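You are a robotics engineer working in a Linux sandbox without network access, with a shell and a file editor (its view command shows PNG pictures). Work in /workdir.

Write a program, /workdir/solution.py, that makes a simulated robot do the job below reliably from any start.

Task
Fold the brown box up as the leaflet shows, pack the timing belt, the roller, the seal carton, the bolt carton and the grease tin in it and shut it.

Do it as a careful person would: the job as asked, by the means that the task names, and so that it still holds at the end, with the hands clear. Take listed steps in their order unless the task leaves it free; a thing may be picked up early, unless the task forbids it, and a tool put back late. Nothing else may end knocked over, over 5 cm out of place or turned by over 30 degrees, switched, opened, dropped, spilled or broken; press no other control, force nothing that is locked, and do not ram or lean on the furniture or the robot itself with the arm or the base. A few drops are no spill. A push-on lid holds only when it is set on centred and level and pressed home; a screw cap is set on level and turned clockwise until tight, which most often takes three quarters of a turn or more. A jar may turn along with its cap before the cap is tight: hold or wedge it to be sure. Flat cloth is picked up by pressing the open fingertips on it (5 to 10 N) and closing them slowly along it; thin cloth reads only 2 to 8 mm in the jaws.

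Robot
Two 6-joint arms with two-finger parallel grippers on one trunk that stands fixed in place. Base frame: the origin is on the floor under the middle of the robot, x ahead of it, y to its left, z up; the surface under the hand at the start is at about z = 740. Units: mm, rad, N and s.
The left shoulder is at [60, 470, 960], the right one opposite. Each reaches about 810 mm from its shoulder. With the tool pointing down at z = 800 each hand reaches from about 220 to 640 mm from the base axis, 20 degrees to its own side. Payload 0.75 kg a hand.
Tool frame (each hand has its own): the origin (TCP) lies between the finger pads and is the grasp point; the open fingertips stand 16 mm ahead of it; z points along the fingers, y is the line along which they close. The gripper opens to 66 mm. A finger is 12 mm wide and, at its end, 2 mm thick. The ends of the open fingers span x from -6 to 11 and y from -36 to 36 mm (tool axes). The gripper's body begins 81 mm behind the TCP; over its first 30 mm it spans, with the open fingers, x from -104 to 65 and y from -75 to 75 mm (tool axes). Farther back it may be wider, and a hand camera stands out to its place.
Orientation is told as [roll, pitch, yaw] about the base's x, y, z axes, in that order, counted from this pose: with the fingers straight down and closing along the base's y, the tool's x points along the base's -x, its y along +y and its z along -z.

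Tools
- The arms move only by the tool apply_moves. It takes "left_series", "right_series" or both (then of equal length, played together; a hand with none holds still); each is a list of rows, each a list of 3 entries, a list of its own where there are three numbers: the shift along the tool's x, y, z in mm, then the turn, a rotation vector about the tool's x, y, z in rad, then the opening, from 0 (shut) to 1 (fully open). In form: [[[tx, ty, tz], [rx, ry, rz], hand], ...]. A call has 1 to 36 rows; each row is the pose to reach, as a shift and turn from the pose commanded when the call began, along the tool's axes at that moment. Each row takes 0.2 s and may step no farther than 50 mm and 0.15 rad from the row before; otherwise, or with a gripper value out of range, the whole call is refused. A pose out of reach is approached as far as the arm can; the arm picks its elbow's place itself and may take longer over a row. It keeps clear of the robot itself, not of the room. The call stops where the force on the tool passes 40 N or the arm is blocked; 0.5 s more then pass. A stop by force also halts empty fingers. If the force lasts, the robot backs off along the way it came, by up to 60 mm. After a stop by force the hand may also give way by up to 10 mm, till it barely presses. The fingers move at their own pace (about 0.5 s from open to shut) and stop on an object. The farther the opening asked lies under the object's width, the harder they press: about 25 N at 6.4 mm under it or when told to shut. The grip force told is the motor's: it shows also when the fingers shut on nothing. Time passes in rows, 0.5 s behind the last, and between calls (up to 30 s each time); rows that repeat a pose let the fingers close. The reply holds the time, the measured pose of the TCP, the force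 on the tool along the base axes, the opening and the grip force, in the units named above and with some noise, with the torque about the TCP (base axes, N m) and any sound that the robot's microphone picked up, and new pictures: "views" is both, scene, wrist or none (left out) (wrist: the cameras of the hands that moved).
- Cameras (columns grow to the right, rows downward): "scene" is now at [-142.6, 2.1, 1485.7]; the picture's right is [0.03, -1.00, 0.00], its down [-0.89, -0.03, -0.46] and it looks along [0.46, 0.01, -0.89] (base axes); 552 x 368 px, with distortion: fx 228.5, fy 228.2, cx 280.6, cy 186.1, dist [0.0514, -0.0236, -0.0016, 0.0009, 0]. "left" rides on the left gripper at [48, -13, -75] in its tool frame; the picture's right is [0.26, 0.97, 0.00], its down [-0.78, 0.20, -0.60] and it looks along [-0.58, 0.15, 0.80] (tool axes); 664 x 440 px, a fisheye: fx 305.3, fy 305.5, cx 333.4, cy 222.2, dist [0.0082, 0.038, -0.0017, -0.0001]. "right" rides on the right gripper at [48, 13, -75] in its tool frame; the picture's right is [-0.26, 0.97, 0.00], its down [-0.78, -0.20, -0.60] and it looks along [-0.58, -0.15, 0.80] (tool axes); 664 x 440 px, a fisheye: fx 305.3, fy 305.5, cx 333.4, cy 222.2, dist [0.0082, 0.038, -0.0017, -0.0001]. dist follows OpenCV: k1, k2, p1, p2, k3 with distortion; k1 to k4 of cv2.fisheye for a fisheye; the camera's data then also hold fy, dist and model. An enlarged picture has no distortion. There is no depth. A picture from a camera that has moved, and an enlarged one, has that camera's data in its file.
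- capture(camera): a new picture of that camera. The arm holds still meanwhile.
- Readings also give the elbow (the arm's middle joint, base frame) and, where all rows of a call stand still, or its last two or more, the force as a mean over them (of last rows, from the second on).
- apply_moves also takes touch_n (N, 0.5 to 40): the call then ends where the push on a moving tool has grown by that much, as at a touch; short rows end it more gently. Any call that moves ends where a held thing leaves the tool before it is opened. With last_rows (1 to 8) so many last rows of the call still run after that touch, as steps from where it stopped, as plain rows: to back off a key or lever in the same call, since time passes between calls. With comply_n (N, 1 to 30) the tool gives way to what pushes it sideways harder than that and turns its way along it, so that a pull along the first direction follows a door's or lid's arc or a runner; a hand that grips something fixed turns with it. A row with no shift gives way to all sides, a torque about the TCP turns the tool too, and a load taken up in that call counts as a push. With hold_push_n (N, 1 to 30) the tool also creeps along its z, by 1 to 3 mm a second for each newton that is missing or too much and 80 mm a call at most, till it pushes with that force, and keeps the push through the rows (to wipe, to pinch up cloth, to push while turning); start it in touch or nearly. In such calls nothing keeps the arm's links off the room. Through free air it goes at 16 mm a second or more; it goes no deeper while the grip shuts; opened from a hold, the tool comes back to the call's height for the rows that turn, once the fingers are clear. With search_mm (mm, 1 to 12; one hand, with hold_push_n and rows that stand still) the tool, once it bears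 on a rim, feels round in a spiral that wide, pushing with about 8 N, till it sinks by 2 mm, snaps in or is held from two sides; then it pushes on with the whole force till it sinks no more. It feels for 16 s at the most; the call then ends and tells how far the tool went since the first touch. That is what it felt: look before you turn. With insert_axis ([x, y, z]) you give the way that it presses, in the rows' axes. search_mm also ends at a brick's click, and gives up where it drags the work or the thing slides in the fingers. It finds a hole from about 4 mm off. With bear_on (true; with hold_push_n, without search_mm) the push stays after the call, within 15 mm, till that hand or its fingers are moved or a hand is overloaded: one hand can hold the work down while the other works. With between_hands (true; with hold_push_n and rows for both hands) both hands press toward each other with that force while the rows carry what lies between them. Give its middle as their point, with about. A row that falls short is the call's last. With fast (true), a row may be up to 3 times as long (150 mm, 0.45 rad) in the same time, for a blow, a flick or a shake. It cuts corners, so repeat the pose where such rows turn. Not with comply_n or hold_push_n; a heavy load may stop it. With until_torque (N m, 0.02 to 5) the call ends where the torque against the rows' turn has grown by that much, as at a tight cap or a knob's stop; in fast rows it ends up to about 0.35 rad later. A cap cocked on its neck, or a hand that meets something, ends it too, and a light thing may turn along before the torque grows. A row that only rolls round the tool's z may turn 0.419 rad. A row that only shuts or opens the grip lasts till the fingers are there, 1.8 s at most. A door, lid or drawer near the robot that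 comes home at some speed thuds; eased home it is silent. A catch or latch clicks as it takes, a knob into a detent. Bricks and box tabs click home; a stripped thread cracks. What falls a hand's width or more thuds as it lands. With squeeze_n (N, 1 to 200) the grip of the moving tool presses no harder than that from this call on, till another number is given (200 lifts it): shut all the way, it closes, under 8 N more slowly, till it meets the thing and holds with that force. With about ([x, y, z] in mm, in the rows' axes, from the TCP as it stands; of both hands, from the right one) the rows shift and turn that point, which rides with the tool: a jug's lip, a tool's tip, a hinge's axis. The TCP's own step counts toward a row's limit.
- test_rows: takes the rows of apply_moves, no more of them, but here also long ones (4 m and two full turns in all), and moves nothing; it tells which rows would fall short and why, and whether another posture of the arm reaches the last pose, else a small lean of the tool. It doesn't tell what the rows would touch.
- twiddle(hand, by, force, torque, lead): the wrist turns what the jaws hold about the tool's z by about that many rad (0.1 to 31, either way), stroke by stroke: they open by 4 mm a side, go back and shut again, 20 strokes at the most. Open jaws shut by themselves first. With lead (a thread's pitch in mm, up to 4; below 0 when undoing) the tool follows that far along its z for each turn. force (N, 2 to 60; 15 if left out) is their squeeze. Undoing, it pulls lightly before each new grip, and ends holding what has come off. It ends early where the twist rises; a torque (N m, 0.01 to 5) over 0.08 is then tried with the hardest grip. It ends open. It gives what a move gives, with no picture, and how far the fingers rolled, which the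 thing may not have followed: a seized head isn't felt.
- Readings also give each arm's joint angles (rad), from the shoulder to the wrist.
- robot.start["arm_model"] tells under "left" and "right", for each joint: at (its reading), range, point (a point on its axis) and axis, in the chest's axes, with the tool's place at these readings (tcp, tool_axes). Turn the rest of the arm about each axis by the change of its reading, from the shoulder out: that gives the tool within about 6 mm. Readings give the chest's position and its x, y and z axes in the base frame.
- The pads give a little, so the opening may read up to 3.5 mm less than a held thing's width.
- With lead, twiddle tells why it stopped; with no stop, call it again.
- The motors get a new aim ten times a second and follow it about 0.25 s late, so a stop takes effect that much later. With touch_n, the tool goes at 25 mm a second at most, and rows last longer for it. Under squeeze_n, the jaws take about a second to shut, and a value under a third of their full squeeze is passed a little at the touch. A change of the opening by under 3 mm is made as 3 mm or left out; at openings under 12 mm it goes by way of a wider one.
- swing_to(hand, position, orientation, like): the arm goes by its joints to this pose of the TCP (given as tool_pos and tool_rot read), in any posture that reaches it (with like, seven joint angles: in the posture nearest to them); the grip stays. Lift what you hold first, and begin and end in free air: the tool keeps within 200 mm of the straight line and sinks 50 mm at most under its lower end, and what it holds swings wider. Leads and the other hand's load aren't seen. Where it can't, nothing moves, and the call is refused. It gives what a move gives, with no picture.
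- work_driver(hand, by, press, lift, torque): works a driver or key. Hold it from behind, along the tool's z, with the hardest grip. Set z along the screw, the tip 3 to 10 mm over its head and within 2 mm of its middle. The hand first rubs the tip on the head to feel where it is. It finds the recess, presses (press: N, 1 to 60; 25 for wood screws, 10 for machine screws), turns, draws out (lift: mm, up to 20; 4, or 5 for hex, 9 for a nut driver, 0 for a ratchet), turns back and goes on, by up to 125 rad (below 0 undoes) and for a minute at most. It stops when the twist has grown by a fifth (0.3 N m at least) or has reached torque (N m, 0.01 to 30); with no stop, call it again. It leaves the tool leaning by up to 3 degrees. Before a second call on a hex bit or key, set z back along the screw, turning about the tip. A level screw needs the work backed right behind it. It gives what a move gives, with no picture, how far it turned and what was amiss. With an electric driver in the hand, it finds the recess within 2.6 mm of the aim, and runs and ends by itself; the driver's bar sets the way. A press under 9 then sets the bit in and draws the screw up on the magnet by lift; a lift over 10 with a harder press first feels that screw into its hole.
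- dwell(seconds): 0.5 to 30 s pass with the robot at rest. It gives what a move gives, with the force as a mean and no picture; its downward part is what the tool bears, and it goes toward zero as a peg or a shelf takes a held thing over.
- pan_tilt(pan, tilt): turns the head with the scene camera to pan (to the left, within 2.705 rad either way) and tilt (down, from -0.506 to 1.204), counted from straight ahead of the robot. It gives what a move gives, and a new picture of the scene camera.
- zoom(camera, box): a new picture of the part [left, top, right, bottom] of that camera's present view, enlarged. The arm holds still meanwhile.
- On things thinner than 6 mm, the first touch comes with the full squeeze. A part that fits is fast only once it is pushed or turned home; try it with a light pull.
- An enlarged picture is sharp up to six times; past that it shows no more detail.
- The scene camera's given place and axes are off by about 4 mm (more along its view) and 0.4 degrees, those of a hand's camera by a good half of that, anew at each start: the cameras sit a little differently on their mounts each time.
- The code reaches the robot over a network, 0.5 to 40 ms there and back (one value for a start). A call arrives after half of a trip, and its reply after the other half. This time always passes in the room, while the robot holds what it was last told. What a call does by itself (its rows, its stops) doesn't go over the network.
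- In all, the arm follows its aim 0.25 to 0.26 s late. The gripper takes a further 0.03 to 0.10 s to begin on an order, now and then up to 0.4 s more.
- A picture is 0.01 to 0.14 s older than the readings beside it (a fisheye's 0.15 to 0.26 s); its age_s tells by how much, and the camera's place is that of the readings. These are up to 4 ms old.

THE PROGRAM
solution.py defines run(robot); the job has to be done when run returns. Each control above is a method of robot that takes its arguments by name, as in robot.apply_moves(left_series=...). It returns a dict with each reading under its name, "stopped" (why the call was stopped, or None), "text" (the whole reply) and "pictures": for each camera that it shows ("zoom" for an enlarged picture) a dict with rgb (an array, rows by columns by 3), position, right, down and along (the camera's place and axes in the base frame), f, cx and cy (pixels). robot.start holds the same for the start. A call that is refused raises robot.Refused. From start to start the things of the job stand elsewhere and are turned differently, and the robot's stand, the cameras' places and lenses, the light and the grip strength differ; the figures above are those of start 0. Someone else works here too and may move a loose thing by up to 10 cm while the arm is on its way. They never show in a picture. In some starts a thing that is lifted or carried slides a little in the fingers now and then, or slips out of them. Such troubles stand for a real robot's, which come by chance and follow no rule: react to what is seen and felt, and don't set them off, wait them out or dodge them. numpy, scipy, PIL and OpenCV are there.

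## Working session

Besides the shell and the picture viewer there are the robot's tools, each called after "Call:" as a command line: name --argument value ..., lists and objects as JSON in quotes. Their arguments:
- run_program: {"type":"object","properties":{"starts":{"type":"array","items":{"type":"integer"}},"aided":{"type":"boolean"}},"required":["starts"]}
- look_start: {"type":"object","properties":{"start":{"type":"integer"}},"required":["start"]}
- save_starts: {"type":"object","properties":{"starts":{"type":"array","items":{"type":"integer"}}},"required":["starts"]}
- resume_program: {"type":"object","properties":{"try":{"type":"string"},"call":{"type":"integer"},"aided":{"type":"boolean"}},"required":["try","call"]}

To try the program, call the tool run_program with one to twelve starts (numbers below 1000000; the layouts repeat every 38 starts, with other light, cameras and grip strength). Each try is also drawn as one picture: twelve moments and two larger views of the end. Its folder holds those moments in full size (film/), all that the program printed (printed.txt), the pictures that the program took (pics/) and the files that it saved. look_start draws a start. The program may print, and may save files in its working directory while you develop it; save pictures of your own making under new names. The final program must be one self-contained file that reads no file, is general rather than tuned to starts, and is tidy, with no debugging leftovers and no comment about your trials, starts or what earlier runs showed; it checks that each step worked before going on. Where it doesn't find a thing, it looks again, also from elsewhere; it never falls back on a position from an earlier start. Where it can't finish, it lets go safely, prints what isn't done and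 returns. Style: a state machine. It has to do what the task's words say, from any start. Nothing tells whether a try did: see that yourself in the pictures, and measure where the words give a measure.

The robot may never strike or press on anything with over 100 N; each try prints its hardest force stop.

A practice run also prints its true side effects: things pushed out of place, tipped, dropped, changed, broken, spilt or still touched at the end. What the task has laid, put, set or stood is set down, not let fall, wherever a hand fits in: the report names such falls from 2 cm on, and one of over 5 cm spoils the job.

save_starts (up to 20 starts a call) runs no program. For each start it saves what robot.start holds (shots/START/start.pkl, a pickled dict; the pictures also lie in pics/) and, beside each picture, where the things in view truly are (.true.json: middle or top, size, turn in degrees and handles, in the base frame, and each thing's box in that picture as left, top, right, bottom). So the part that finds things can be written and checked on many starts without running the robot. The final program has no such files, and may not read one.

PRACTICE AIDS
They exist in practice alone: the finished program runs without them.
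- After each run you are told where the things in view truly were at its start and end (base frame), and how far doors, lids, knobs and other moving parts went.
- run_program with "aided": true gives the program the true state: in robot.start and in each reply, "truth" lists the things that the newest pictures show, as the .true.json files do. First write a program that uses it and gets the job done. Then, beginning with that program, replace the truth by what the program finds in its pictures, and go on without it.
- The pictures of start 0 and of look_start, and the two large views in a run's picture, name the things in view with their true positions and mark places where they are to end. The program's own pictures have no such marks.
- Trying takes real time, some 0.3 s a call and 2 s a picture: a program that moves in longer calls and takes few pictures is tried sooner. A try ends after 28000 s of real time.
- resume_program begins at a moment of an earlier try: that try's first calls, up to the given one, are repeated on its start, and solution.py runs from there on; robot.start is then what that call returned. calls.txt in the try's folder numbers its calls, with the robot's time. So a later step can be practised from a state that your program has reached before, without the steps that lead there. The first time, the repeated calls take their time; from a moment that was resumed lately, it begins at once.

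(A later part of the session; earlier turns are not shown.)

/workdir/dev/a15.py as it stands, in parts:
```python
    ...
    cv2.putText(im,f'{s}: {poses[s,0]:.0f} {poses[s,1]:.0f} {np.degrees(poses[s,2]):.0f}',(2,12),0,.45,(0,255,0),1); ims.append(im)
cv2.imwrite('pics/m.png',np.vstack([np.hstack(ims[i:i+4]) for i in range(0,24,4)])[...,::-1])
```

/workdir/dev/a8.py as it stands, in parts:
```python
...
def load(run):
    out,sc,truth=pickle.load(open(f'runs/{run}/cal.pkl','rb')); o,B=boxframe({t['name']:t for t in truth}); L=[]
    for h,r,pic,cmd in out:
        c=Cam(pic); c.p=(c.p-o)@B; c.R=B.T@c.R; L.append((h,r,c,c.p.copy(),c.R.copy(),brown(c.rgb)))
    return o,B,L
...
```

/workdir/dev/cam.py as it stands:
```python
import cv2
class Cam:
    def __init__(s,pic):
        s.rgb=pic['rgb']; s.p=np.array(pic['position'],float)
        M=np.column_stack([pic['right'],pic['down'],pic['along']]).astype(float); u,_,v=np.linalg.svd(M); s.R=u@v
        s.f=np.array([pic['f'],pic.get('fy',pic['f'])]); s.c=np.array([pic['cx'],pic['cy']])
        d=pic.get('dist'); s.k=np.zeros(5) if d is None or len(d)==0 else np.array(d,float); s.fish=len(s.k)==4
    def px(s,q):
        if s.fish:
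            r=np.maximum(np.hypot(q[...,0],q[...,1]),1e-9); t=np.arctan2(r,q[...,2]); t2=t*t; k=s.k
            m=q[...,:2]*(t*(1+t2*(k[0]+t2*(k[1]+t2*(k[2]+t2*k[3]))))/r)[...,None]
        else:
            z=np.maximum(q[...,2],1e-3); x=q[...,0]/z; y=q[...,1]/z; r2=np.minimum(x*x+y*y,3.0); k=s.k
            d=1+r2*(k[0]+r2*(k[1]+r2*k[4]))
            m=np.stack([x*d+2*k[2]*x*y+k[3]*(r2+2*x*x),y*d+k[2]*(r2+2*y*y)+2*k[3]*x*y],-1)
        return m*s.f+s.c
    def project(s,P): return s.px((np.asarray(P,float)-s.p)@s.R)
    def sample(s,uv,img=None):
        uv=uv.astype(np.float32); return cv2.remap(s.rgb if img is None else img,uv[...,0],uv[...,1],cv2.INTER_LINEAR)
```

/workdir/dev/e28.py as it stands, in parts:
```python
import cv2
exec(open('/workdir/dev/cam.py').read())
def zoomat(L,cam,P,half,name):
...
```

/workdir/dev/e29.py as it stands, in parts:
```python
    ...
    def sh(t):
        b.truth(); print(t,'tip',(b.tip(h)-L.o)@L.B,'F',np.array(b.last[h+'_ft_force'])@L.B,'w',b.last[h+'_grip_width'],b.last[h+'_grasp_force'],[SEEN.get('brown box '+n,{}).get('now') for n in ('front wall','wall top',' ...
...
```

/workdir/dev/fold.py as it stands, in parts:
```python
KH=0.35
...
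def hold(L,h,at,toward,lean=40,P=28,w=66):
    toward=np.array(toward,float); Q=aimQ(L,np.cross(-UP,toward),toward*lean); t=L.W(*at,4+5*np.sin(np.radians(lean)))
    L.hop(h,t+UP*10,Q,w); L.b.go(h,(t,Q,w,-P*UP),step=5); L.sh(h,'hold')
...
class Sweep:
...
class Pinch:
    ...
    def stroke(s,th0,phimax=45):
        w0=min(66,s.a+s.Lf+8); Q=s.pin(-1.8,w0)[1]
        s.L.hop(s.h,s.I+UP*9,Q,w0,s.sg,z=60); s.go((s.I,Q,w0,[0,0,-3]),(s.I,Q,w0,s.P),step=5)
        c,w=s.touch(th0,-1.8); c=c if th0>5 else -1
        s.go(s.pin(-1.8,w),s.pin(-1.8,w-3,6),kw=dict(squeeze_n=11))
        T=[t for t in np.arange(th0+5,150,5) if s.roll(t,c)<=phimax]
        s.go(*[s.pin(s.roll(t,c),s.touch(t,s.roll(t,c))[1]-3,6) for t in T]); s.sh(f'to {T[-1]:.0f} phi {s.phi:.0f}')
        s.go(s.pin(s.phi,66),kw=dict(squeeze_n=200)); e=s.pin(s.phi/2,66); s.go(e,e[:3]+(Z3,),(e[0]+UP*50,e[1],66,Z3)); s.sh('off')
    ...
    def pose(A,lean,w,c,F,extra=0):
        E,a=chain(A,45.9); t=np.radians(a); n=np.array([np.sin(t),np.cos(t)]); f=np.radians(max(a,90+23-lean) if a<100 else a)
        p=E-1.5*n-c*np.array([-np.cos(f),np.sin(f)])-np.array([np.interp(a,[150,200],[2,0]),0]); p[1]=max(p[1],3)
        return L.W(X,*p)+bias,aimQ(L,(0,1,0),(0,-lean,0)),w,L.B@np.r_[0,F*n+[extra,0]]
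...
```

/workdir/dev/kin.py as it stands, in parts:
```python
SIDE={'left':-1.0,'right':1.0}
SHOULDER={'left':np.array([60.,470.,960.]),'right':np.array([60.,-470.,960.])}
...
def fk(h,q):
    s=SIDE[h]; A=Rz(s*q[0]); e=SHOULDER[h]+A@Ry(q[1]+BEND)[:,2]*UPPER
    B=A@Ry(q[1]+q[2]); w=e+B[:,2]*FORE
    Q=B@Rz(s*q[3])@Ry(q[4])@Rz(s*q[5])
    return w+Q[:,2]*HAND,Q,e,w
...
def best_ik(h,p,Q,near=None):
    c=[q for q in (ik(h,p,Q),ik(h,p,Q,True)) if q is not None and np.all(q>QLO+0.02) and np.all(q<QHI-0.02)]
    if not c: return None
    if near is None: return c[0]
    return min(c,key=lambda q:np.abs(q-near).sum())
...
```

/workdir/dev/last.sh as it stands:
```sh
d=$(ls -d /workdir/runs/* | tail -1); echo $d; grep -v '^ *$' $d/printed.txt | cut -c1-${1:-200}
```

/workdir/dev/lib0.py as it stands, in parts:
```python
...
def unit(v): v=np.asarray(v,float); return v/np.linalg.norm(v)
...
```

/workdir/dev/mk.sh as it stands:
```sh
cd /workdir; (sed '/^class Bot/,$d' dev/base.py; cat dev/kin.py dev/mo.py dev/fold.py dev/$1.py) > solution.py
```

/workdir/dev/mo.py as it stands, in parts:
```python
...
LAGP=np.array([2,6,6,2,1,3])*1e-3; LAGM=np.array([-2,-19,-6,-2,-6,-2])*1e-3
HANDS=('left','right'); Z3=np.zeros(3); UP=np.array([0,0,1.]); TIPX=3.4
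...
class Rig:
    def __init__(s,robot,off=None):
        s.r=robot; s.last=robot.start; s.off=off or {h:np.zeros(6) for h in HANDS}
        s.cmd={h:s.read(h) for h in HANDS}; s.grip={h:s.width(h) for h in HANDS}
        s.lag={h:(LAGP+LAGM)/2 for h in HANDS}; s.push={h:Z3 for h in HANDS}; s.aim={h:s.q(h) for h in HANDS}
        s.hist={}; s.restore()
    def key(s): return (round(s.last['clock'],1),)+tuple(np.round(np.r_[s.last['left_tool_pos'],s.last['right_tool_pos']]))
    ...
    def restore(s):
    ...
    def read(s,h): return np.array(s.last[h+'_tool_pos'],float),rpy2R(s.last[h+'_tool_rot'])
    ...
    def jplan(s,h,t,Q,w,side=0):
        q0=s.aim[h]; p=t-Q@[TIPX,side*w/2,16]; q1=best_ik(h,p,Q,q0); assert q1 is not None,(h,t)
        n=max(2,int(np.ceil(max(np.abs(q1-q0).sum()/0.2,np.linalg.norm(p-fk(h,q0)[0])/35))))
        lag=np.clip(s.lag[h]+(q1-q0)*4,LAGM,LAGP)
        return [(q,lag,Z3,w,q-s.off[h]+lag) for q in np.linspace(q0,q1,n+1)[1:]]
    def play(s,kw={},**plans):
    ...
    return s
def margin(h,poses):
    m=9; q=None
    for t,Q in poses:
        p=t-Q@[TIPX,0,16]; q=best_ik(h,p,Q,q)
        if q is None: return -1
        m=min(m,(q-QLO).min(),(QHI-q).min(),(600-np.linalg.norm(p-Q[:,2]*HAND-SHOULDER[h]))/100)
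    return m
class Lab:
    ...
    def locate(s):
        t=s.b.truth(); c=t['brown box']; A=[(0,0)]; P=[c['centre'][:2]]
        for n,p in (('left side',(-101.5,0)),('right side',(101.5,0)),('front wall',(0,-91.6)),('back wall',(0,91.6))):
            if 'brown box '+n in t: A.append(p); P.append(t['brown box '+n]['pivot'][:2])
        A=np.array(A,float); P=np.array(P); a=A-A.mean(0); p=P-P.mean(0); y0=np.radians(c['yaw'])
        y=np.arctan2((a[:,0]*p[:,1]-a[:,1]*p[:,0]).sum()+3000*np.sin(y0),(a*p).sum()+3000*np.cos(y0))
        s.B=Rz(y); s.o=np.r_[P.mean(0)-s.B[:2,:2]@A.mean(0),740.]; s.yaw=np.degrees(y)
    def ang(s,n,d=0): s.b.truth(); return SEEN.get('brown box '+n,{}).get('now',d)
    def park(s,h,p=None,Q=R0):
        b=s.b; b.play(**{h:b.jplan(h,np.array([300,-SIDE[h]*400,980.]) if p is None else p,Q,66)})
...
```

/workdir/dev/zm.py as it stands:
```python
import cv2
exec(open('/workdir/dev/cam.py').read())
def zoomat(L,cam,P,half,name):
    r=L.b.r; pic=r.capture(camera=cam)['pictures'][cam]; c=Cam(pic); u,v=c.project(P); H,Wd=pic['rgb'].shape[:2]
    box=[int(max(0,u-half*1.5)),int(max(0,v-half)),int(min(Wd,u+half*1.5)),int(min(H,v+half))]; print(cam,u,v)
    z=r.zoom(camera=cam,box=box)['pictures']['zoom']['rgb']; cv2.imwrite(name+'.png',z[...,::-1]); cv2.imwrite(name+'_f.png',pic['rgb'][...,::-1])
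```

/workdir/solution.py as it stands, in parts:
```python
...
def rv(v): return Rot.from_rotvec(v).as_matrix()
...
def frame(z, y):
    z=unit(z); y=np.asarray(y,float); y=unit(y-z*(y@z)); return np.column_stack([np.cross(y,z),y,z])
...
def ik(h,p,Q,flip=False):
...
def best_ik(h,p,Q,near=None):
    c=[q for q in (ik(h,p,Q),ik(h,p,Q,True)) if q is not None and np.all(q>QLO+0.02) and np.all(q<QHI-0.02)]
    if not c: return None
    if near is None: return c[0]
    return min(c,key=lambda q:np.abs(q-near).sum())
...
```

```bash
cd /workdir; tail -n 2 runs/050_start3/calls.txt; cat > dev/e30.py <<'E'
def raise_flap(L,h,name,hinge,d,Lf,pitch,top,lean=0,a=10,k=KH):
    for i in range(3):
        L.locate(); th=L.ang(name)
        if th>28: break
        Pinch(L,h,name,hinge,d,Lf,pitch,a=a).stroke(th)
    L.locate(); Sweep(L,h,name,hinge,d,Lf,pitch,lean,k=k,deep=10).run(L.ang(name),top)
def run(robot):
    L=Lab(robot); b=L.b; W=L.W; L.locate()
    hold(L,'right',(0,165),(0,-1,0),lean=25,w=30,P=24)
    for s,n in ((1,'right lid wing'),(-1,'left lid wing')):
        raise_flap(L,'left',n,(s*97,268),(-s,0,0),40,(0,12,0),152,k=.28); L.sh('right')
    print('clock',b.last['clock'])
    raise_flap(L,'left','lid flap',(0,312.7),(0,-1,0),40,(0,0,0),158,k=.3)
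    print(' '*2000)
E
sh dev/mk.sh e30
```

```text
266 457.1 s apply_moves
267 458.2 s apply_moves
```

Call:
resume_program --try "050_start3" --call 267 --aided true

```text
start 3: the program crashed; ended at 479 s after 9 calls; force stops 0; side effects: kit box lid is still touched; picture: runs/052_start3/film.png
truly, at the start (base frame, mm): brown box middle [471.0, -46.0, 741.0], turned -5.0 degrees; timing belt middle [647.0, -276.0, 753.0], turned -160.0 degrees; brown box inside top [471.0, -44.0, 743.0], turned -5.0 degrees; roller middle [495.0, -353.0, 753.0], turned -121.0 degrees; seal carton middle [696.0, 361.0, 751.0], turned 65.0 degrees; bolt carton middle [570.0, 406.0, 752.0], turned -100.0 degrees; grease tin middle [358.0, 323.0, 752.0], turned 149.0 degrees; brown box left front ear middle [336.0, -152.0, 741.0], turned to -0.0 degrees (shut 90.0, open 0.0); brown box left side middle [346.0, -35.0, 741.0], turned to 0.0 degrees (shut 90.0, open 0.0); brown box left back ear middle [355.0, 80.0, 741.0], turned to 0.0 degrees (shut 90.0, open 0.0); brown box left lid wing middle [375.0, 193.0, 741.0], turned to 0.0 degrees (shut 90.0, open 0.0); brown box front wall middle [461.0, -161.0, 741.0], turned to -0.0 degrees (shut 90.0, open 0.0); brown box wall top middle [459.0, -188.0, 741.0], turned to -0.0 degrees (shut 90.0, open 0.0); brown box inner wall middle [456.0, -215.0, 741.0], turned to 0.0 degrees (shut 90.0, open 0.0); brown box back wall middle [480.0, 70.0, 741.0], turned to -0.0 degrees (shut 90.0, open 0.0); brown box lid middle [490.0, 180.0, 741.0], turned to 0.0 degrees (shut 90.0, open 0.0)
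truly, at the end (base frame, mm): brown box middle [399.0, -134.0, 742.0], turned -1.0 degrees; timing belt middle [647.0, -276.0, 753.0], turned -160.0 degrees; brown box inside top [399.0, -132.0, 743.0], turned -1.0 degrees; roller middle [495.0, -353.0, 753.0], turned -121.0 degrees; seal carton middle [696.0, 361.0, 751.0], turned 65.0 degrees; bolt carton middle [570.0, 406.0, 752.0], turned -100.0 degrees; grease tin middle [358.0, 323.0, 752.0], turned 149.0 degrees; brown box back wall middle [401.0, -18.0, 741.0], turned to -0.2 degrees (shut 90.0, open 0.0); brown box right lid wing middle [519.0, 93.0, 742.0], turned to 3.4 degrees (shut 90.0, open 0.0); brown box lid middle [403.0, 92.0, 741.0], turned to 0.2 degrees (shut 90.0, open 0.0); brown box left back ear middle [326.0, -42.0, 766.0], turned to 83.6 degrees (shut 90.0, open 0.0); brown box right back ear middle [476.0, -44.0, 766.0], turned to 83.2 degrees (shut 90.0, open 0.0); brown box lid flap middle [405.0, 198.0, 742.0], turned to 0.4 degrees (shut 90.0, open 0.0); brown box left lid wing middle [287.0, 97.0, 742.0], turned to 0.3 degrees (shut 90.0, open 0.0); brown box left side middle [297.0, -132.0, 766.0], turned to 89.1 degrees (shut 90.0, open 0.0); brown box right side middle [501.0, -136.0, 766.0], turned to 89.5 degrees (shut 90.0, open 0.0)
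truly, parts that move: brown box left front ear turns from 90 (shut) to 0 (open) degrees: -0 at the start, -0 to 90.1 on the way, 89.6 at the end; brown box left side turns from 90 (shut) to 0 (open) degrees: 0 at the start, 0 to 89.1 on the way, 89.1 at the end; brown box left back ear turns from 90 (shut) to 0 (open) degrees: 0 at the start, 0 to 83.6 on the way, 83.6 at the end; brown box left lid wing turns from 90 (shut) to 0 (open) degrees: 0 at the start, 0 to 0.3 on the way, 0.3 at the end; brown box front wall turns from 90 (shut) to 0 (open) degrees: -0 at the start, -0 to 89.9 on the way, 89.4 at the end; brown box wall top turns from 90 (shut) to 0 (open) degrees: -0 at the start, -0 to 88.7 on the way, 88.7 at the end; brown box inner wall turns from 90 (shut) to 0 (open) degrees: 0 at the start, 0 to 106.1 on the way, 90.4 at the end; brown box back wall turns from 90 (shut) to 0 (open) degrees: -0 at the start, -0.2 to 0.3 on the way, -0.2 at the end
restored 1.0 /workdir/runs/050_start3/st.pkl
hold r + [-17.  162.9   5.9] - [ 13.  163.    5.8] F [-5.3 -8.8 32. ] w 30.0 0.0 bw=-0 iw=90 llw=0 ls=89 l=0 flap=0 rbe=83 rlw=0 rs=90 wt=89 box [399, -134, 742] -1
pinch right lid wing 0.27 1
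   NOTE left hand out of reach, approached as far as the arm can: row 10 (row 10: joint 6 at its end (1 is at the shoulder); short by 2.0 mm and 0.087 rad)
Traceback (most recent call last):
  File "solution.py", line 309, in run
    raise_flap(L,'left',n,(s*97,268),(-s,0,0),40,(0,12,0),152,k=.28); L.sh('right')
    ~~~~~~~~~~^^^^^^^^^^^^^^^^^^^^^^^^^^^^^^^^^^^^^^^^^^^^^^^^^^^^^^
  File "solution.py", line 303, in raise_flap
    Pinch(L,h,name,hinge,d,Lf,pitch,a=a).stroke(th)
    ~~~~~~~~~~~~~~~~~~~~~~~~~~~~~~~~~~~~~~~~~~~^^^^
  File "solution.py", line 257, in stroke
    s.go(*[s.pin(s.roll(t,c),s.touch(t,s.roll(t,c))[1]-3,6) for t in T]); s.sh(f'to {T[-1]:.0f} phi {s.phi:.0f}')
    ~~~~^^^^^^^^^^^^^^^^^^^^^^^^^^^^^^^^^^^^^^^^^^^^^^^^^^^^^^^^^^^^^^^^
  File "solution.py", line 250, in go
    def go(s,*w,**k): return s.b.go(s.h,*w,side=s.sg,**k)
                             ~~~~~~^^^^^^^^^^^^^^^^^^^^^^
  File "solution.py", line 133, in go
    def go(s,h,*way,kw={},**k): return s.play(kw,**{h:s.plan(h,way,**k)})
                                       ~~~~~~^^^^^^^^^^^^^^^^^^^^^^^^^^^^
  File "solution.py", line 130, in play
    s.keep(); assert not STRICT or 'held thing' in s.last['text'],angs(s); return False
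                     ^^^^^^^^^^^^^^^^^^^^^^^^^^^^^^^^^^^^^^^^^^^^
AssertionError: rlw=3 box [399, -134, 742] -1
```

```bash
cd /workdir; sh dev/last.sh 200
```

```text
/workdir/runs/052_start3
restored 1.0 /workdir/runs/050_start3/st.pkl
hold r + [-17.  162.9   5.9] - [ 13.  163.    5.8] F [-5.3 -8.8 32. ] w 30.0 0.0 bw=-0 iw=90 llw=0 ls=89 l=0 flap=0 rbe=83 rlw=0 rs=90 wt=89 box [399, -134, 742] -1
pinch right lid wing 0.27 1
   NOTE left hand out of reach, approached as far as the arm can: row 10 (row 10: joint 6 at its end (1 is at the shoulder); short by 2.0 mm and 0.087 rad)
Traceback (most recent call last):
  File "solution.py", line 309, in run
    raise_flap(L,'left',n,(s*97,268),(-s,0,0),40,(0,12,0),152,k=.28); L.sh('right')
    ~~~~~~~~~~^^^^^^^^^^^^^^^^^^^^^^^^^^^^^^^^^^^^^^^^^^^^^^^^^^^^^^
  File "solution.py", line 303, in raise_flap
    Pinch(L,h,name,hinge,d,Lf,pitch,a=a).stroke(th)
    ~~~~~~~~~~~~~~~~~~~~~~~~~~~~~~~~~~~~~~~~~~~^^^^
  File "solution.py", line 257, in stroke
    s.go(*[s.pin(s.roll(t,c),s.touch(t,s.roll(t,c))[1]-3,6) for t in T]); s.sh(f'to {T[-1]:.0f} phi {s.phi:.0f}')
    ~~~~^^^^^^^^^^^^^^^^^^^^^^^^^^^^^^^^^^^^^^^^^^^^^^^^^^^^^^^^^^^^^^^^
  File "solution.py", line 250, in go
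    def go(s,*w,**k): return s.b.go(s.h,*w,side=s.sg,**k)
                             ~~~~~~^^^^^^^^^^^^^^^^^^^^^^
  File "solution.py", line 133, in go
    def go(s,h,*way,kw={},**k): return s.play(kw,**{h:s.plan(h,way,**k)})
                                       ~~~~~~^^^^^^^^^^^^^^^^^^^^^^^^^^^^
  File "solution.py", line 130, in play
    s.keep(); assert not STRICT or 'held thing' in s.last['text'],angs(s); return False
                     ^^^^^^^^^^^^^^^^^^^^^^^^^^^^^^^^^^^^^^^^^^^^
AssertionError: rlw=3 box [399, -134, 742] -1
```

```bash
cd /workdir; sed -i 's/for q in (ik(h,p,Q),ik(h,p,Q,True)) if/for q in (ik(h,p,Q),) if/' dev/kin.py; sh dev/mk.sh e30
```

```text
(no output)
```

Call:
resume_program --try "050_start3" --call 267 --aided true

```text
start 3: the program crashed; ended at 477 s after 8 calls; force stops 0; side effects: kit box lid is still touched; kit box right dust is still touched; picture: runs/053_start3/film.png
truly, at the start (base frame, mm): brown box middle [471.0, -46.0, 741.0], turned -5.0 degrees; timing belt middle [647.0, -276.0, 753.0], turned -160.0 degrees; brown box inside top [471.0, -44.0, 743.0], turned -5.0 degrees; roller middle [495.0, -353.0, 753.0], turned -121.0 degrees; seal carton middle [696.0, 361.0, 751.0], turned 65.0 degrees; bolt carton middle [570.0, 406.0, 752.0], turned -100.0 degrees; grease tin middle [358.0, 323.0, 752.0], turned 149.0 degrees; brown box left front ear middle [336.0, -152.0, 741.0], turned to -0.0 degrees (shut 90.0, open 0.0); brown box left side middle [346.0, -35.0, 741.0], turned to 0.0 degrees (shut 90.0, open 0.0); brown box left back ear middle [355.0, 80.0, 741.0], turned to 0.0 degrees (shut 90.0, open 0.0); brown box left lid wing middle [375.0, 193.0, 741.0], turned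 to 0.0 degrees (shut 90.0, open 0.0); brown box front wall middle [461.0, -161.0, 741.0], turned to -0.0 degrees (shut 90.0, open 0.0); brown box wall top middle [459.0, -188.0, 741.0], turned to -0.0 degrees (shut 90.0, open 0.0); brown box inner wall middle [456.0, -215.0, 741.0], turned to 0.0 degrees (shut 90.0, open 0.0); brown box back wall middle [480.0, 70.0, 741.0], turned to -0.0 degrees (shut 90.0, open 0.0); brown box lid middle [490.0, 180.0, 741.0], turned to 0.0 degrees (shut 90.0, open 0.0)
truly, at the end (base frame, mm): brown box middle [399.0, -134.0, 742.0], turned -1.0 degrees; timing belt middle [647.0, -276.0, 753.0], turned -160.0 degrees; brown box inside top [399.0, -132.0, 743.0], turned -1.0 degrees; roller middle [495.0, -353.0, 753.0], turned -121.0 degrees; seal carton middle [696.0, 361.0, 751.0], turned 65.0 degrees; bolt carton middle [570.0, 406.0, 752.0], turned -100.0 degrees; grease tin middle [358.0, 323.0, 752.0], turned 149.0 degrees; brown box right lid wing middle [519.0, 93.0, 742.0], turned to 1.2 degrees (shut 90.0, open 0.0); brown box back wall middle [401.0, -18.0, 741.0], turned to -0.1 degrees (shut 90.0, open 0.0); brown box lid middle [403.0, 92.0, 741.0], turned to 0.2 degrees (shut 90.0, open 0.0); brown box left back ear middle [326.0, -41.0, 766.0], turned to 83.6 degrees (shut 90.0, open 0.0); brown box right back ear middle [476.0, -44.0, 766.0], turned to 83.2 degrees (shut 90.0, open 0.0); brown box lid flap middle [405.0, 198.0, 742.0], turned to 0.4 degrees (shut 90.0, open 0.0); brown box left lid wing middle [287.0, 98.0, 742.0], turned to 0.3 degrees (shut 90.0, open 0.0); brown box left side middle [297.0, -132.0, 766.0], turned to 89.1 degrees (shut 90.0, open 0.0); brown box right side middle [501.0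, -136.0, 766.0], turned to 89.5 degrees (shut 90.0, open 0.0)
truly, parts that move: brown box left front ear turns from 90 (shut) to 0 (open) degrees: -0 at the start, -0 to -0 on the way, -0 at the end; brown box left side turns from 90 (shut) to 0 (open) degrees: 0 at the start, 0 to 89.1 on the way, 89.1 at the end; brown box left back ear turns from 90 (shut) to 0 (open) degrees: 0 at the start, 0 to 83.6 on the way, 83.6 at the end; brown box left lid wing turns from 90 (shut) to 0 (open) degrees: 0 at the start, 0 to 0.3 on the way, 0.3 at the end; brown box front wall turns from 90 (shut) to 0 (open) degrees: -0 at the start, -0 to 89.4 on the way, 89.4 at the end; brown box wall top turns from 90 (shut) to 0 (open) degrees: -0 at the start, -0 to 88.7 on the way, 88.7 at the end; brown box inner wall turns from 90 (shut) to 0 (open) degrees: 0 at the start, 0 to 90.4 on the way, 90.4 at the end; brown box back wall turns from 90 (shut) to 0 (open) degrees: -0 at the start, -0.1 to -0 on the way, -0.1 at the end
restored 1.0 /workdir/runs/050_start3/st.pkl
hold r + [-16.8 163.    5.9] - [ 13.2 163.3   5.8] F [-4.3 -7.9 29.4] w 30.0 0.0 bw=-0 lbe=84 llw=0 ls=89 l=0 flap=0 rbe=83 rlw=0 rs=90 box [399, -134, 742] -1
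pinch right lid wing 0.27 1
Traceback (most recent call last):
  File "solution.py", line 309, in run
    raise_flap(L,'left',n,(s*97,268),(-s,0,0),40,(0,12,0),152,k=.28); L.sh('right')
    ~~~~~~~~~~^^^^^^^^^^^^^^^^^^^^^^^^^^^^^^^^^^^^^^^^^^^^^^^^^^^^^^
  File "solution.py", line 303, in raise_flap
    Pinch(L,h,name,hinge,d,Lf,pitch,a=a).stroke(th)
    ~~~~~~~~~~~~~~~~~~~~~~~~~~~~~~~~~~~~~~~~~~~^^^^
  File "solution.py", line 257, in stroke
    s.go(*[s.pin(s.roll(t,c),s.touch(t,s.roll(t,c))[1]-3,6) for t in T]); s.sh(f'to {T[-1]:.0f} phi {s.phi:.0f}')
    ~~~~^^^^^^^^^^^^^^^^^^^^^^^^^^^^^^^^^^^^^^^^^^^^^^^^^^^^^^^^^^^^^^^^
  File "solution.py", line 250, in go
    def go(s,*w,**k): return s.b.go(s.h,*w,side=s.sg,**k)
                             ~~~~~~^^^^^^^^^^^^^^^^^^^^^^
  File "solution.py", line 133, in go
    def go(s,h,*way,kw={},**k): return s.play(kw,**{h:s.plan(h,way,**k)})
                                                      ~~~~~~^^^^^^^^^^^
  File "solution.py", line 99, in plan
    qn=best_ik(h,t+(t1-t)*u-Qk@at(wk),Qk,q); assert qn is not None,(h,t,t1)
                                                    ^^^^^^^^^^^^^^
AssertionError: ('left', array([493.9, 131.9, 745.5]), array([493.8, 131.9, 745.7]))
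```

```bash
cd /workdir; sh dev/last.sh 200
```

```text
/workdir/runs/053_start3
restored 1.0 /workdir/runs/050_start3/st.pkl
hold r + [-16.8 163.    5.9] - [ 13.2 163.3   5.8] F [-4.3 -7.9 29.4] w 30.0 0.0 bw=-0 lbe=84 llw=0 ls=89 l=0 flap=0 rbe=83 rlw=0 rs=90 box [399, -134, 742] -1
pinch right lid wing 0.27 1
Traceback (most recent call last):
  File "solution.py", line 309, in run
    raise_flap(L,'left',n,(s*97,268),(-s,0,0),40,(0,12,0),152,k=.28); L.sh('right')
    ~~~~~~~~~~^^^^^^^^^^^^^^^^^^^^^^^^^^^^^^^^^^^^^^^^^^^^^^^^^^^^^^
  File "solution.py", line 303, in raise_flap
    Pinch(L,h,name,hinge,d,Lf,pitch,a=a).stroke(th)
    ~~~~~~~~~~~~~~~~~~~~~~~~~~~~~~~~~~~~~~~~~~~^^^^
  File "solution.py", line 257, in stroke
    s.go(*[s.pin(s.roll(t,c),s.touch(t,s.roll(t,c))[1]-3,6) for t in T]); s.sh(f'to {T[-1]:.0f} phi {s.phi:.0f}')
    ~~~~^^^^^^^^^^^^^^^^^^^^^^^^^^^^^^^^^^^^^^^^^^^^^^^^^^^^^^^^^^^^^^^^
  File "solution.py", line 250, in go
    def go(s,*w,**k): return s.b.go(s.h,*w,side=s.sg,**k)
                             ~~~~~~^^^^^^^^^^^^^^^^^^^^^^
  File "solution.py", line 133, in go
    def go(s,h,*way,kw={},**k): return s.play(kw,**{h:s.plan(h,way,**k)})
                                                      ~~~~~~^^^^^^^^^^^
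  File "solution.py", line 99, in plan
    qn=best_ik(h,t+(t1-t)*u-Qk@at(wk),Qk,q); assert qn is not None,(h,t,t1)
                                                    ^^^^^^^^^^^^^^
AssertionError: ('left', array([493.9, 131.9, 745.5]), array([493.8, 131.9, 745.7]))
```

```bash
cd /workdir; python - <<'E'
s=open('dev/mo.py').read()
s=s.replace("""p=t-Q@[TIPX,0,16]; q=best_ik(h,p,Q,q)
        if q is None: return -1""","""p=t-Q@[TIPX,0,16]; q0=q; q=best_ik(h,p,Q,q)
        if q is None or (q0 is not None and np.abs(q-q0).max()>2): return -1""")
open('dev/mo.py','w').write(s)
E
sh dev/mk.sh e30; python - <<'E'
exec(open('/workdir/solution.py').read())
for pitch in (0,12,20):
  for sg in (1,-1):
    for f in (0,15,30,45):
        Q=rv(np.cross(UP,[-1,0,0])*np.radians(f))@rv(np.cross(UP,np.radians([0,pitch,0])))@frame(-UP,[-sg,0,0])
        print(pitch,sg,f,np.degrees(ik('left',np.array([510,132,760.]),Q)))
E
```

```text
0 1 0 [ 36.9  57.3  54.7  -0.   68.  126.9]
0 1 15 [ 40.3  49.4  72.1 -13.1  47.7 138.2]
0 1 30 [ 44.   45.9  84.1 -38.8  33.7 163.7]
0 1 45 [  47.6   46.1   92.   -77.4   32.3 -157. ]
0 -1 0 [ 36.9  57.3  54.7  -0.   68.  -53.1]
0 -1 15 [ 40.3  49.4  72.1 -13.1  47.7 -41.8]
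0 -1 30 [ 44.   45.9  84.1 -38.8  33.7 -16.3]
0 -1 45 [ 47.6  46.1  92.  -77.4  32.3  23. ]
12 1 0 [ 33.4  52.3  65.6  12.1  56.  117.1]
12 1 15 [ 36.6  45.6  80.8   1.6  34.4 123.8]
12 1 30 [ 40.1  42.6  92.  -32.5  16.9 155.7]
12 1 45 [  43.6   43.3   99.6 -106.5   19.9 -131.5]
12 -1 0 [ 33.4  52.3  65.6  12.1  56.  -62.9]
12 -1 15 [ 36.6  45.6  80.8   1.6  34.4 -56.2]
12 -1 30 [ 40.1  42.6  92.  -32.5  16.9 -24.3]
12 -1 45 [  43.6   43.3   99.6 -106.5   19.9   48.5]
20 1 0 [ 30.9  50.4  71.2  22.5  50.  107.6]
20 1 15 [ 33.9  44.4  85.2  18.3  28.2 106.8]
20 1 30 [ 37.1  41.7  95.8  -5.2   6.9 126.7]
20 1 45 [  40.4   42.6  103.  -143.    16.4  -98.1]
20 -1 0 [ 30.9  50.4  71.2  22.5  50.  -72.4]
20 -1 15 [ 33.9  44.4  85.2  18.3  28.2 -73.2]
20 -1 30 [ 37.1  41.7  95.8  -5.2   6.9 -53.3]
20 -1 45 [  40.4   42.6  103.  -143.    16.4   81.9]
```

```bash
cd /workdir; sed -i 's/40,(0,12,0),152/40,(0,4,0),152/' dev/e30.py; sh dev/mk.sh e30
```

```text
(no output)
```

Call:
resume_program --try "050_start3" --call 267 --aided true

```text
start 3: the program crashed; ended at 528 s after 35 calls; force stops 1, the hardest at 40 N; side effects: none; picture: runs/054_start3/film.png
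truly, at the start (base frame, mm): brown box middle [471.0, -46.0, 741.0], turned -5.0 degrees; timing belt middle [647.0, -276.0, 753.0], turned -160.0 degrees; brown box inside top [471.0, -44.0, 743.0], turned -5.0 degrees; roller middle [495.0, -353.0, 753.0], turned -121.0 degrees; seal carton middle [696.0, 361.0, 751.0], turned 65.0 degrees; bolt carton middle [570.0, 406.0, 752.0], turned -100.0 degrees; grease tin middle [358.0, 323.0, 752.0], turned 149.0 degrees; brown box left front ear middle [336.0, -152.0, 741.0], turned to -0.0 degrees (shut 90.0, open 0.0); brown box left side middle [346.0, -35.0, 741.0], turned to 0.0 degrees (shut 90.0, open 0.0); brown box left back ear middle [355.0, 80.0, 741.0], turned to 0.0 degrees (shut 90.0, open 0.0); brown box left lid wing middle [375.0, 193.0, 741.0], turned to 0.0 degrees (shut 90.0, open 0.0); brown box front wall middle [461.0, -161.0, 741.0], turned to -0.0 degrees (shut 90.0, open 0.0); brown box wall top middle [459.0, -188.0, 741.0], turned to -0.0 degrees (shut 90.0, open 0.0); brown box inner wall middle [456.0, -215.0, 741.0], turned to 0.0 degrees (shut 90.0, open 0.0); brown box back wall middle [480.0, 70.0, 741.0], turned to -0.0 degrees (shut 90.0, open 0.0); brown box lid middle [490.0, 180.0, 741.0], turned to 0.0 degrees (shut 90.0, open 0.0)
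truly, at the end (base frame, mm): brown box middle [384.0, -117.0, 741.0], turned 2.0 degrees; timing belt middle [647.0, -276.0, 753.0], turned -160.0 degrees; brown box inside top [384.0, -115.0, 743.0], turned 2.0 degrees; seal carton middle [696.0, 361.0, 751.0], turned 65.0 degrees; bolt carton middle [570.0, 406.0, 752.0], turned -100.0 degrees; grease tin middle [358.0, 323.0, 752.0], turned 149.0 degrees; brown box back wall middle [380.0, -1.0, 741.0], turned to -0.0 degrees (shut 90.0, open 0.0); brown box lid middle [376.0, 109.0, 741.0], turned to 0.0 degrees (shut 90.0, open 0.0); brown box left back ear middle [306.0, -28.0, 766.0], turned to 83.6 degrees (shut 90.0, open 0.0); brown box right lid wing middle [473.0, 116.0, 760.0], turned to 88.3 degrees (shut 90.0, open 0.0); brown box right back ear middle [455.0, -23.0, 766.0], turned to 83.1 degrees (shut 90.0, open 0.0); brown box lid flap middle [372.0, 215.0, 742.0], turned to 0.7 degrees (shut 90.0, open 0.0); brown box left lid wing middle [260.0, 108.0, 742.0], turned to 1.2 degrees (shut 90.0, open 0.0); brown box left side middle [282.0, -121.0, 766.0], turned to 89.1 degrees (shut 90.0, open 0.0); brown box right side middle [486.0, -113.0, 766.0], turned to 89.4 degrees (shut 90.0, open 0.0); brown box inner wall middle [387.0, -202.0, 766.0], turned to 90.5 degrees (shut 90.0, open 0.0)
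truly, parts that move: brown box left front ear turns from 90 (shut) to 0 (open) degrees: -0 at the start, -0 to -0 on the way, -0 at the end; brown box left side turns from 90 (shut) to 0 (open) degrees: 0 at the start, 0 to 89.1 on the way, 89.1 at the end; brown box left back ear turns from 90 (shut) to 0 (open) degrees: 0 at the start, 0 to 83.6 on the way, 83.6 at the end; brown box left lid wing turns from 90 (shut) to 0 (open) degrees: 0 at the start, 0 to 1.2 on the way, 1.2 at the end; brown box front wall turns from 90 (shut) to 0 (open) degrees: -0 at the start, -0 to 89.4 on the way, 89.4 at the end; brown box wall top turns from 90 (shut) to 0 (open) degrees: -0 at the start, -0 to 88.7 on the way, 88.7 at the end; brown box inner wall turns from 90 (shut) to 0 (open) degrees: 0 at the start, 0 to 90.5 on the way, 90.5 at the end; brown box back wall turns from 90 (shut) to 0 (open) degrees: -0 at the start, -0.2 to -0 on the way, -0 at the end
restored 1.0 /workdir/runs/050_start3/st.pkl
hold r + [-17.  162.9   5.9] - [ 13.  163.    5.8] F [-5.3 -8.8 32. ] w 30.0 0.0 bw=-0 lbe=84 llw=0 ls=89 l=0 flap=0 rbe=83 rlw=0 rs=90 box [399, -134, 742] -1
pinch right lid wing 0.21 -1
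to 55 phi 43 in [3.5 1.6 0.5] F [ 8.7 -4.9 12. ] w 33.4 0.1 rlw=18 box [401, -133, 742] 0
off in [ 0.7  0.9 47.3] F [ 0.8 -0.1 -3.5] w 66.0 0.0  box [401, -133, 742] 0
pinch right lid wing 0.23 -1
to 73 phi 43 in [5.5 1.  1.8] F [10.7 -6.5 14.1] w 34.6 8.6 rlw=68 box [402, -131, 742] 0
off in [ 0.8  1.8 47.5] F [ 0.5 -1.1 -2.1] w 66.0 0.0 rlw=31 box [402, -131, 742] 1
held ang 152 r 30 bias [ 5.2 -0.   5.3] F [ 6.3 -2.8  0.2] rlw=152 box [403, -131, 742] 1
off ang 81 r 79 bias [ 0.5 -0.   0.5] F [ 1.  -0.6 -2. ] rlw=88 box [403, -131, 742] 1
 r + [-18.  162.9   5.9] - [ 12.  162.5   5.8] F [-2.8 -5.5 27.1] w 30.0 0.2  box [403, -131, 742] 1
pinch left lid wing 0.31 1
   NOTE stopped in row 17 (right hand): the force on the tool passed its limit at 40 N (the readings are from after the stop) (hand on the other arm); the commanded pose is now the measured one
Traceback (most recent call last):
  File "solution.py", line 309, in run
    raise_flap(L,'left',n,(s*97,268),(-s,0,0),40,(0,4,0),152,k=.28); L.sh('right')
    ~~~~~~~~~~^^^^^^^^^^^^^^^^^^^^^^^^^^^^^^^^^^^^^^^^^^^^^^^^^^^^^
  File "solution.py", line 303, in raise_flap
    Pinch(L,h,name,hinge,d,Lf,pitch,a=a).stroke(th)
    ~~~~~~~~~~~~~~~~~~~~~~~~~~~~~~~~~~~~~~~~~~~^^^^
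  File "solution.py", line 253, in stroke
    s.L.hop(s.h,s.I+UP*9,Q,w0,s.sg,z=60); s.go((s.I,Q,w0,[0,0,-3]),(s.I,Q,w0,s.P),step=5)
    ~~~~~~~^^^^^^^^^^^^^^^^^^^^^^^^^^^^^
  File "solution.py", line 169, in hop
    b.play(**{h:b.jplan(h,np.r_[t[:2],max(t[2],740+z)],Q,w,side)}); b.go(h,(t,Q,w,Z3),side=side)
    ~~~~~~^^^^^^^^^^^^^^^^^^^^^^^^^^^^^^^^^^^^^^^^^^^^^^^^^^^^^^^^
  File "solution.py", line 130, in play
    s.keep(); assert not STRICT or 'held thing' in s.last['text'],angs(s); return False
                     ^^^^^^^^^^^^^^^^^^^^^^^^^^^^^^^^^^^^^^^^^^^^
AssertionError:  box [384, -117, 741] 2
```

```bash
cd /workdir; sh dev/last.sh 200
```

```text
/workdir/runs/054_start3
restored 1.0 /workdir/runs/050_start3/st.pkl
hold r + [-17.  162.9   5.9] - [ 13.  163.    5.8] F [-5.3 -8.8 32. ] w 30.0 0.0 bw=-0 lbe=84 llw=0 ls=89 l=0 flap=0 rbe=83 rlw=0 rs=90 box [399, -134, 742] -1
pinch right lid wing 0.21 -1
to 55 phi 43 in [3.5 1.6 0.5] F [ 8.7 -4.9 12. ] w 33.4 0.1 rlw=18 box [401, -133, 742] 0
off in [ 0.7  0.9 47.3] F [ 0.8 -0.1 -3.5] w 66.0 0.0  box [401, -133, 742] 0
pinch right lid wing 0.23 -1
to 73 phi 43 in [5.5 1.  1.8] F [10.7 -6.5 14.1] w 34.6 8.6 rlw=68 box [402, -131, 742] 0
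off in [ 0.8  1.8 47.5] F [ 0.5 -1.1 -2.1] w 66.0 0.0 rlw=31 box [402, -131, 742] 1
held ang 152 r 30 bias [ 5.2 -0.   5.3] F [ 6.3 -2.8  0.2] rlw=152 box [403, -131, 742] 1
off ang 81 r 79 bias [ 0.5 -0.   0.5] F [ 1.  -0.6 -2. ] rlw=88 box [403, -131, 742] 1
 r + [-18.  162.9   5.9] - [ 12.  162.5   5.8] F [-2.8 -5.5 27.1] w 30.0 0.2  box [403, -131, 742] 1
pinch left lid wing 0.31 1
   NOTE stopped in row 17 (right hand): the force on the tool passed its limit at 40 N (the readings are from after the stop) (hand on the other arm); the commanded pose is now the measured one
Traceback (most recent call last):
  File "solution.py", line 309, in run
    raise_flap(L,'left',n,(s*97,268),(-s,0,0),40,(0,4,0),152,k=.28); L.sh('right')
    ~~~~~~~~~~^^^^^^^^^^^^^^^^^^^^^^^^^^^^^^^^^^^^^^^^^^^^^^^^^^^^^
  File "solution.py", line 303, in raise_flap
    Pinch(L,h,name,hinge,d,Lf,pitch,a=a).stroke(th)
    ~~~~~~~~~~~~~~~~~~~~~~~~~~~~~~~~~~~~~~~~~~~^^^^
  File "solution.py", line 253, in stroke
    s.L.hop(s.h,s.I+UP*9,Q,w0,s.sg,z=60); s.go((s.I,Q,w0,[0,0,-3]),(s.I,Q,w0,s.P),step=5)
    ~~~~~~~^^^^^^^^^^^^^^^^^^^^^^^^^^^^^
  File "solution.py", line 169, in hop
    b.play(**{h:b.jplan(h,np.r_[t[:2],max(t[2],740+z)],Q,w,side)}); b.go(h,(t,Q,w,Z3),side=side)
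    ~~~~~~^^^^^^^^^^^^^^^^^^^^^^^^^^^^^^^^^^^^^^^^^^^^^^^^^^^^^^^^
  File "solution.py", line 130, in play
    s.keep(); assert not STRICT or 'held thing' in s.last['text'],angs(s); return False
                     ^^^^^^^^^^^^^^^^^^^^^^^^^^^^^^^^^^^^^^^^^^^^
AssertionError:  box [384, -117, 741] 2
```

```bash
cd /workdir; cat dev/zm.py > dev/e31.py; cat >> dev/e31.py <<'E'
def run(robot):
    L=Lab(robot); b=L.b; h='left'; L.park('right'); out=[]
    c0=Cam(robot.start['pictures']['scene'])
    P=np.array([330,170,1000.]); v=unit(P-c0.p)
    z=unit(np.cross(v,[0,1,0])); z*=-np.sign(z[2]); y=np.cross(v,z)
    for i,(yy,w) in enumerate(((y,66),(v,66),(-y,0),(-v,66))):
        Q=frame(z,yy)
        if best_ik(h,P+Q[:,2]*90,Q) is None: print('no',i); continue
        b.play(**{h:b.jplan(h,P+Q[:,2]*106,Q,w)}); p,Q=b.pose(h)
        u=c0.project(p-Q[:,2]*100); pic=robot.zoom(camera='scene',box=[int(u[0]-65),int(u[1]-65),int(u[0]+65),int(u[1]+65)])['pictures']['zoom']
        out.append((pic,p,Q))
    pickle.dump(out,open('g.pkl','wb')); print(' '*2000)
E
sh dev/mk.sh e31
```

```text
(no output)
```

Call:
run_program --starts '[3]'

```text
start 3: the program ran to its end; ended at 24 s after 10 calls; force stops 0; side effects: none; picture: runs/055_start3/film.png
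truly, at the start (base frame, mm): brown box middle [471.0, -46.0, 741.0], turned -5.0 degrees; timing belt middle [647.0, -276.0, 753.0], turned -160.0 degrees; brown box inside top [471.0, -44.0, 743.0], turned -5.0 degrees; roller middle [495.0, -353.0, 753.0], turned -121.0 degrees; seal carton middle [696.0, 361.0, 751.0], turned 65.0 degrees; bolt carton middle [570.0, 406.0, 752.0], turned -100.0 degrees; grease tin middle [358.0, 323.0, 752.0], turned 149.0 degrees; brown box left front ear middle [336.0, -152.0, 741.0], turned to -0.0 degrees (shut 90.0, open 0.0); brown box left side middle [346.0, -35.0, 741.0], turned to 0.0 degrees (shut 90.0, open 0.0); brown box left back ear middle [355.0, 80.0, 741.0], turned to 0.0 degrees (shut 90.0, open 0.0); brown box left lid wing middle [375.0, 193.0, 741.0], turned to 0.0 degrees (shut 90.0, open 0.0); brown box front wall middle [461.0, -161.0, 741.0], turned to -0.0 degrees (shut 90.0, open 0.0); brown box wall top middle [459.0, -188.0, 741.0], turned to -0.0 degrees (shut 90.0, open 0.0); brown box inner wall middle [456.0, -215.0, 741.0], turned to 0.0 degrees (shut 90.0, open 0.0); brown box back wall middle [480.0, 70.0, 741.0], turned to -0.0 degrees (shut 90.0, open 0.0); brown box lid middle [490.0, 180.0, 741.0], turned to 0.0 degrees (shut 90.0, open 0.0)
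truly, at the end (base frame, mm): brown box middle [471.0, -46.0, 741.0], turned -5.0 degrees; timing belt middle [647.0, -276.0, 753.0], turned -160.0 degrees; brown box inside top [471.0, -44.0, 743.0], turned -5.0 degrees; roller middle [495.0, -353.0, 753.0], turned -121.0 degrees; seal carton middle [696.0, 361.0, 751.0], turned 65.0 degrees; bolt carton middle [570.0, 406.0, 752.0], turned -100.0 degrees; grease tin middle [358.0, 323.0, 752.0], turned 149.0 degrees; brown box left lid wing middle [375.0, 193.0, 741.0], turned to 0.0 degrees (shut 90.0, open 0.0); brown box left back ear middle [355.0, 80.0, 741.0], turned to 0.0 degrees (shut 90.0, open 0.0); brown box left side middle [346.0, -35.0, 741.0], turned to 0.0 degrees (shut 90.0, open 0.0); brown box lid middle [490.0, 180.0, 741.0], turned to 0.0 degrees (shut 90.0, open 0.0); brown box back wall middle [480.0, 70.0, 741.0], turned to -0.0 degrees (shut 90.0, open 0.0); brown box lid flap middle [499.0, 286.0, 741.0], turned to 0.0 degrees (shut 90.0, open 0.0); vice jaw middle [283.0, -730.0, 950.0], slid to -0.0 (shut 0.0, open 80.0); vice screw bar middle [208.0, -730.0, 926.0], turned to -0.0 degrees (shut 0.0, open 200.0); brown box inner wall middle [456.0, -215.0, 741.0], turned to 0.0 degrees (shut 90.0, open 0.0)
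truly, parts that move: brown box left front ear turns from 90 (shut) to 0 (open) degrees: -0 at the start, -0 to -0 on the way, -0 at the end; brown box left side turns from 90 (shut) to 0 (open) degrees: 0 at the start, 0 to 0 on the way, 0 at the end; brown box left back ear turns from 90 (shut) to 0 (open) degrees: 0 at the start, 0 to 0 on the way, 0 at the end; brown box left lid wing turns from 90 (shut) to 0 (open) degrees: 0 at the start, 0 to 0 on the way, 0 at the end; brown box front wall turns from 90 (shut) to 0 (open) degrees: -0 at the start, -0 to -0 on the way, -0 at the end; brown box wall top turns from 90 (shut) to 0 (open) degrees: -0 at the start, -0 to -0 on the way, -0 at the end; brown box inner wall turns from 90 (shut) to 0 (open) degrees: 0 at the start, 0 to 0 on the way, 0 at the end; brown box back wall turns from 90 (shut) to 0 (open) degrees: -0 at the start, -0 to -0 on the way, -0 at the end
```

```bash
cd /workdir; sh dev/last.sh 200; cat > /tmp/g.py <<'E'
exec(open('dev/base.py').read()+open('dev/cam.py').read())
import glob
out=pickle.load(open(sorted(glob.glob('runs/*/g.pkl'))[-1],'rb')); ims=[]
for pic,p,Q in out:
    c=Cam(pic); v=unit(p-Q[:,2]*100-c.p)@Q; k=0 if abs(v[1])>abs(v[0]) else 1; S=2.2
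    Z,A=np.meshgrid(np.arange(-260,30,1/S),np.arange(-125,125,1/S),indexing='ij'); G=p+Z[...,None]*Q[:,2]+A[...,None]*Q[:,k]
    im=(255*(c.sample(c.project(G))/255.)**.6).astype(np.uint8)[...,::-1].copy()
    for a in range(-100,101,50): cv2.line(im,(int((a+125)*S),0),(int((a+125)*S),999),(0,255,255),1)
    for z in range(-250,1,50): cv2.line(im,(0,int((z+260)*S)),(999,int((z+260)*S)),(0,255,255),1)
    cv2.putText(im,'xy'[k]+' view from '+str(-v.round(1)),(5,15),0,.5,(0,0,255)); ims.append(im)
cv2.imwrite('pics/m.png',np.hstack(ims[:3]))
E
python /tmp/g.py
```

```text
/workdir/runs/055_start3
```

View /workdir/pics/m.png

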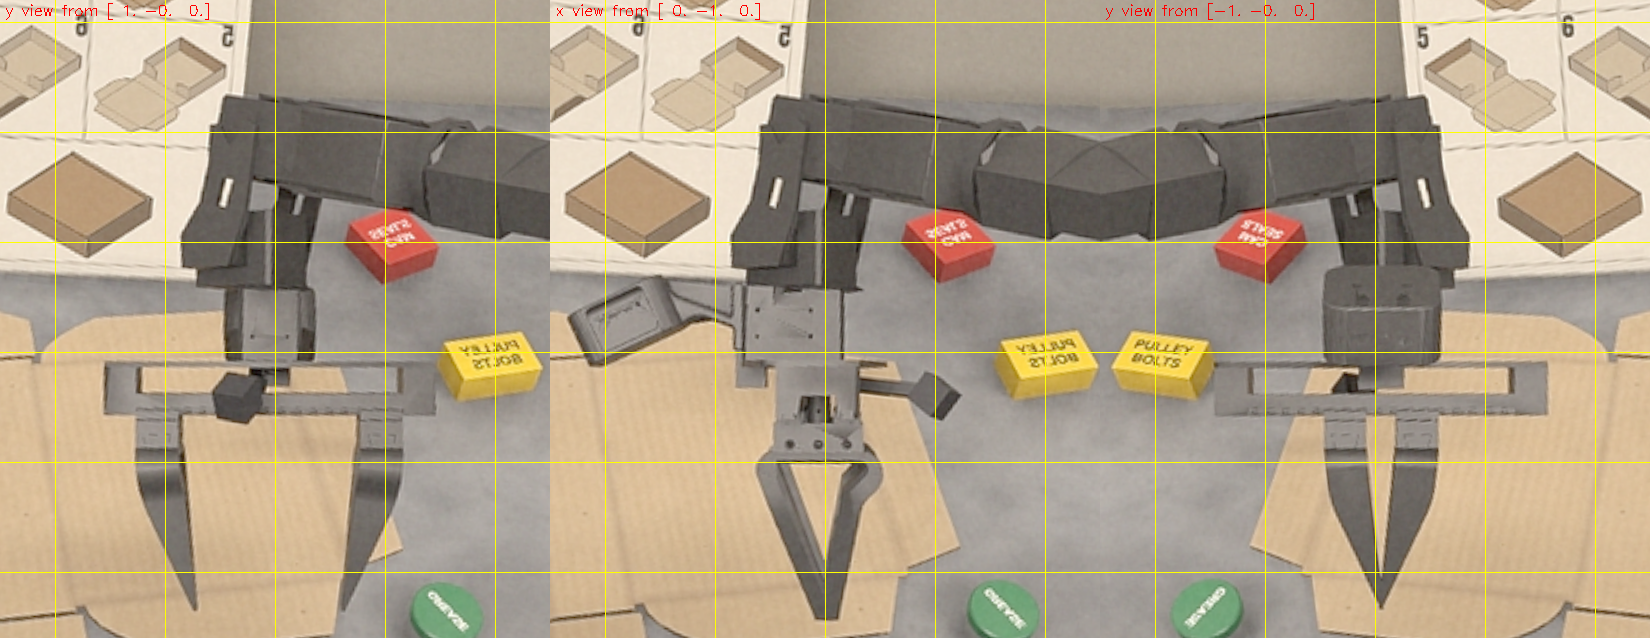

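```bash
cd /workdir; cat >> dev/kin.py <<'E'
def body(h,q,w):
    """spheres (centre, radius) that cover a hand and its forearm"""
    p,Q,e,wr=fk(h,q); a=w/2
    S=[(-2,y,-83,23) for y in (-58,-29,0,29,58)]+[(x,0,-113,29) for x in (-10,-40,-70,-95)]+[(50,15*SIDE[h],-79,17),(0,0,-150,38),(0,0,-195,42)]
    for s in (1,-1): S+=[(-12,s*(a+17),-48,17),(10,s*(a+17),-48,17),(0,s*(a+11),-22,16),(2,s*(a+6),-4,10),(3,s*(a+2),10,6)]
    S=np.array(S,float); F=wr+np.outer(np.linspace(.15,1,7),e-wr)
    return np.vstack([p+S[:,:3]@Q.T,F]),np.r_[S[:,3],[36]*7]
def gap(A,B): return (np.linalg.norm(A[0][:,None]-B[0],axis=2)-A[1][:,None]-B[1]).min()
E
python - <<'E'
s=open('dev/mo.py').read()
s=s.replace("""def margin(h,poses):
    m=9; q=None""","""RIG=[]
def margin(h,poses):
    m=9; q=None; o=HANDS[h=='left']; O=body(o,RIG[0].aim[o],RIG[0].grip[o])""")
s=s.replace("""(600-np.linalg.norm(p-Q[:,2]*HAND-SHOULDER[h]))/100)""","""(600-np.linalg.norm(p-Q[:,2]*HAND-SHOULDER[h]))/100,gap(body(h,q,66),O)/100)""")
s=s.replace("s.hist={}; s.restore()","s.hist={}; s.restore(); RIG[:]=[s]")
s=s.replace("""        lag=np.clip(s.lag[h]+(q1-q0)*4,LAGM,LAGP)
""","""        lag=np.clip(s.lag[h]+(q1-q0)*4,LAGM,LAGP); o=HANDS[h=='left']; O=body(o,s.aim[o],s.grip[o]); g=min(gap(body(h,q,w),O) for q in np.linspace(q0,q1,n+1))
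        if g<15: print('GAP',round(g))
""")
open('dev/mo.py','w').write(s)
s=open('dev/e30.py').read()
s=s.replace("lean=25,w=30","lean=38,w=20").replace("(0,165)","(0,168)").replace("s*97,268","s*97,272")
open('dev/e30.py','w').write(s)
E
sh dev/mk.sh e30
```

```text
(no output)
```

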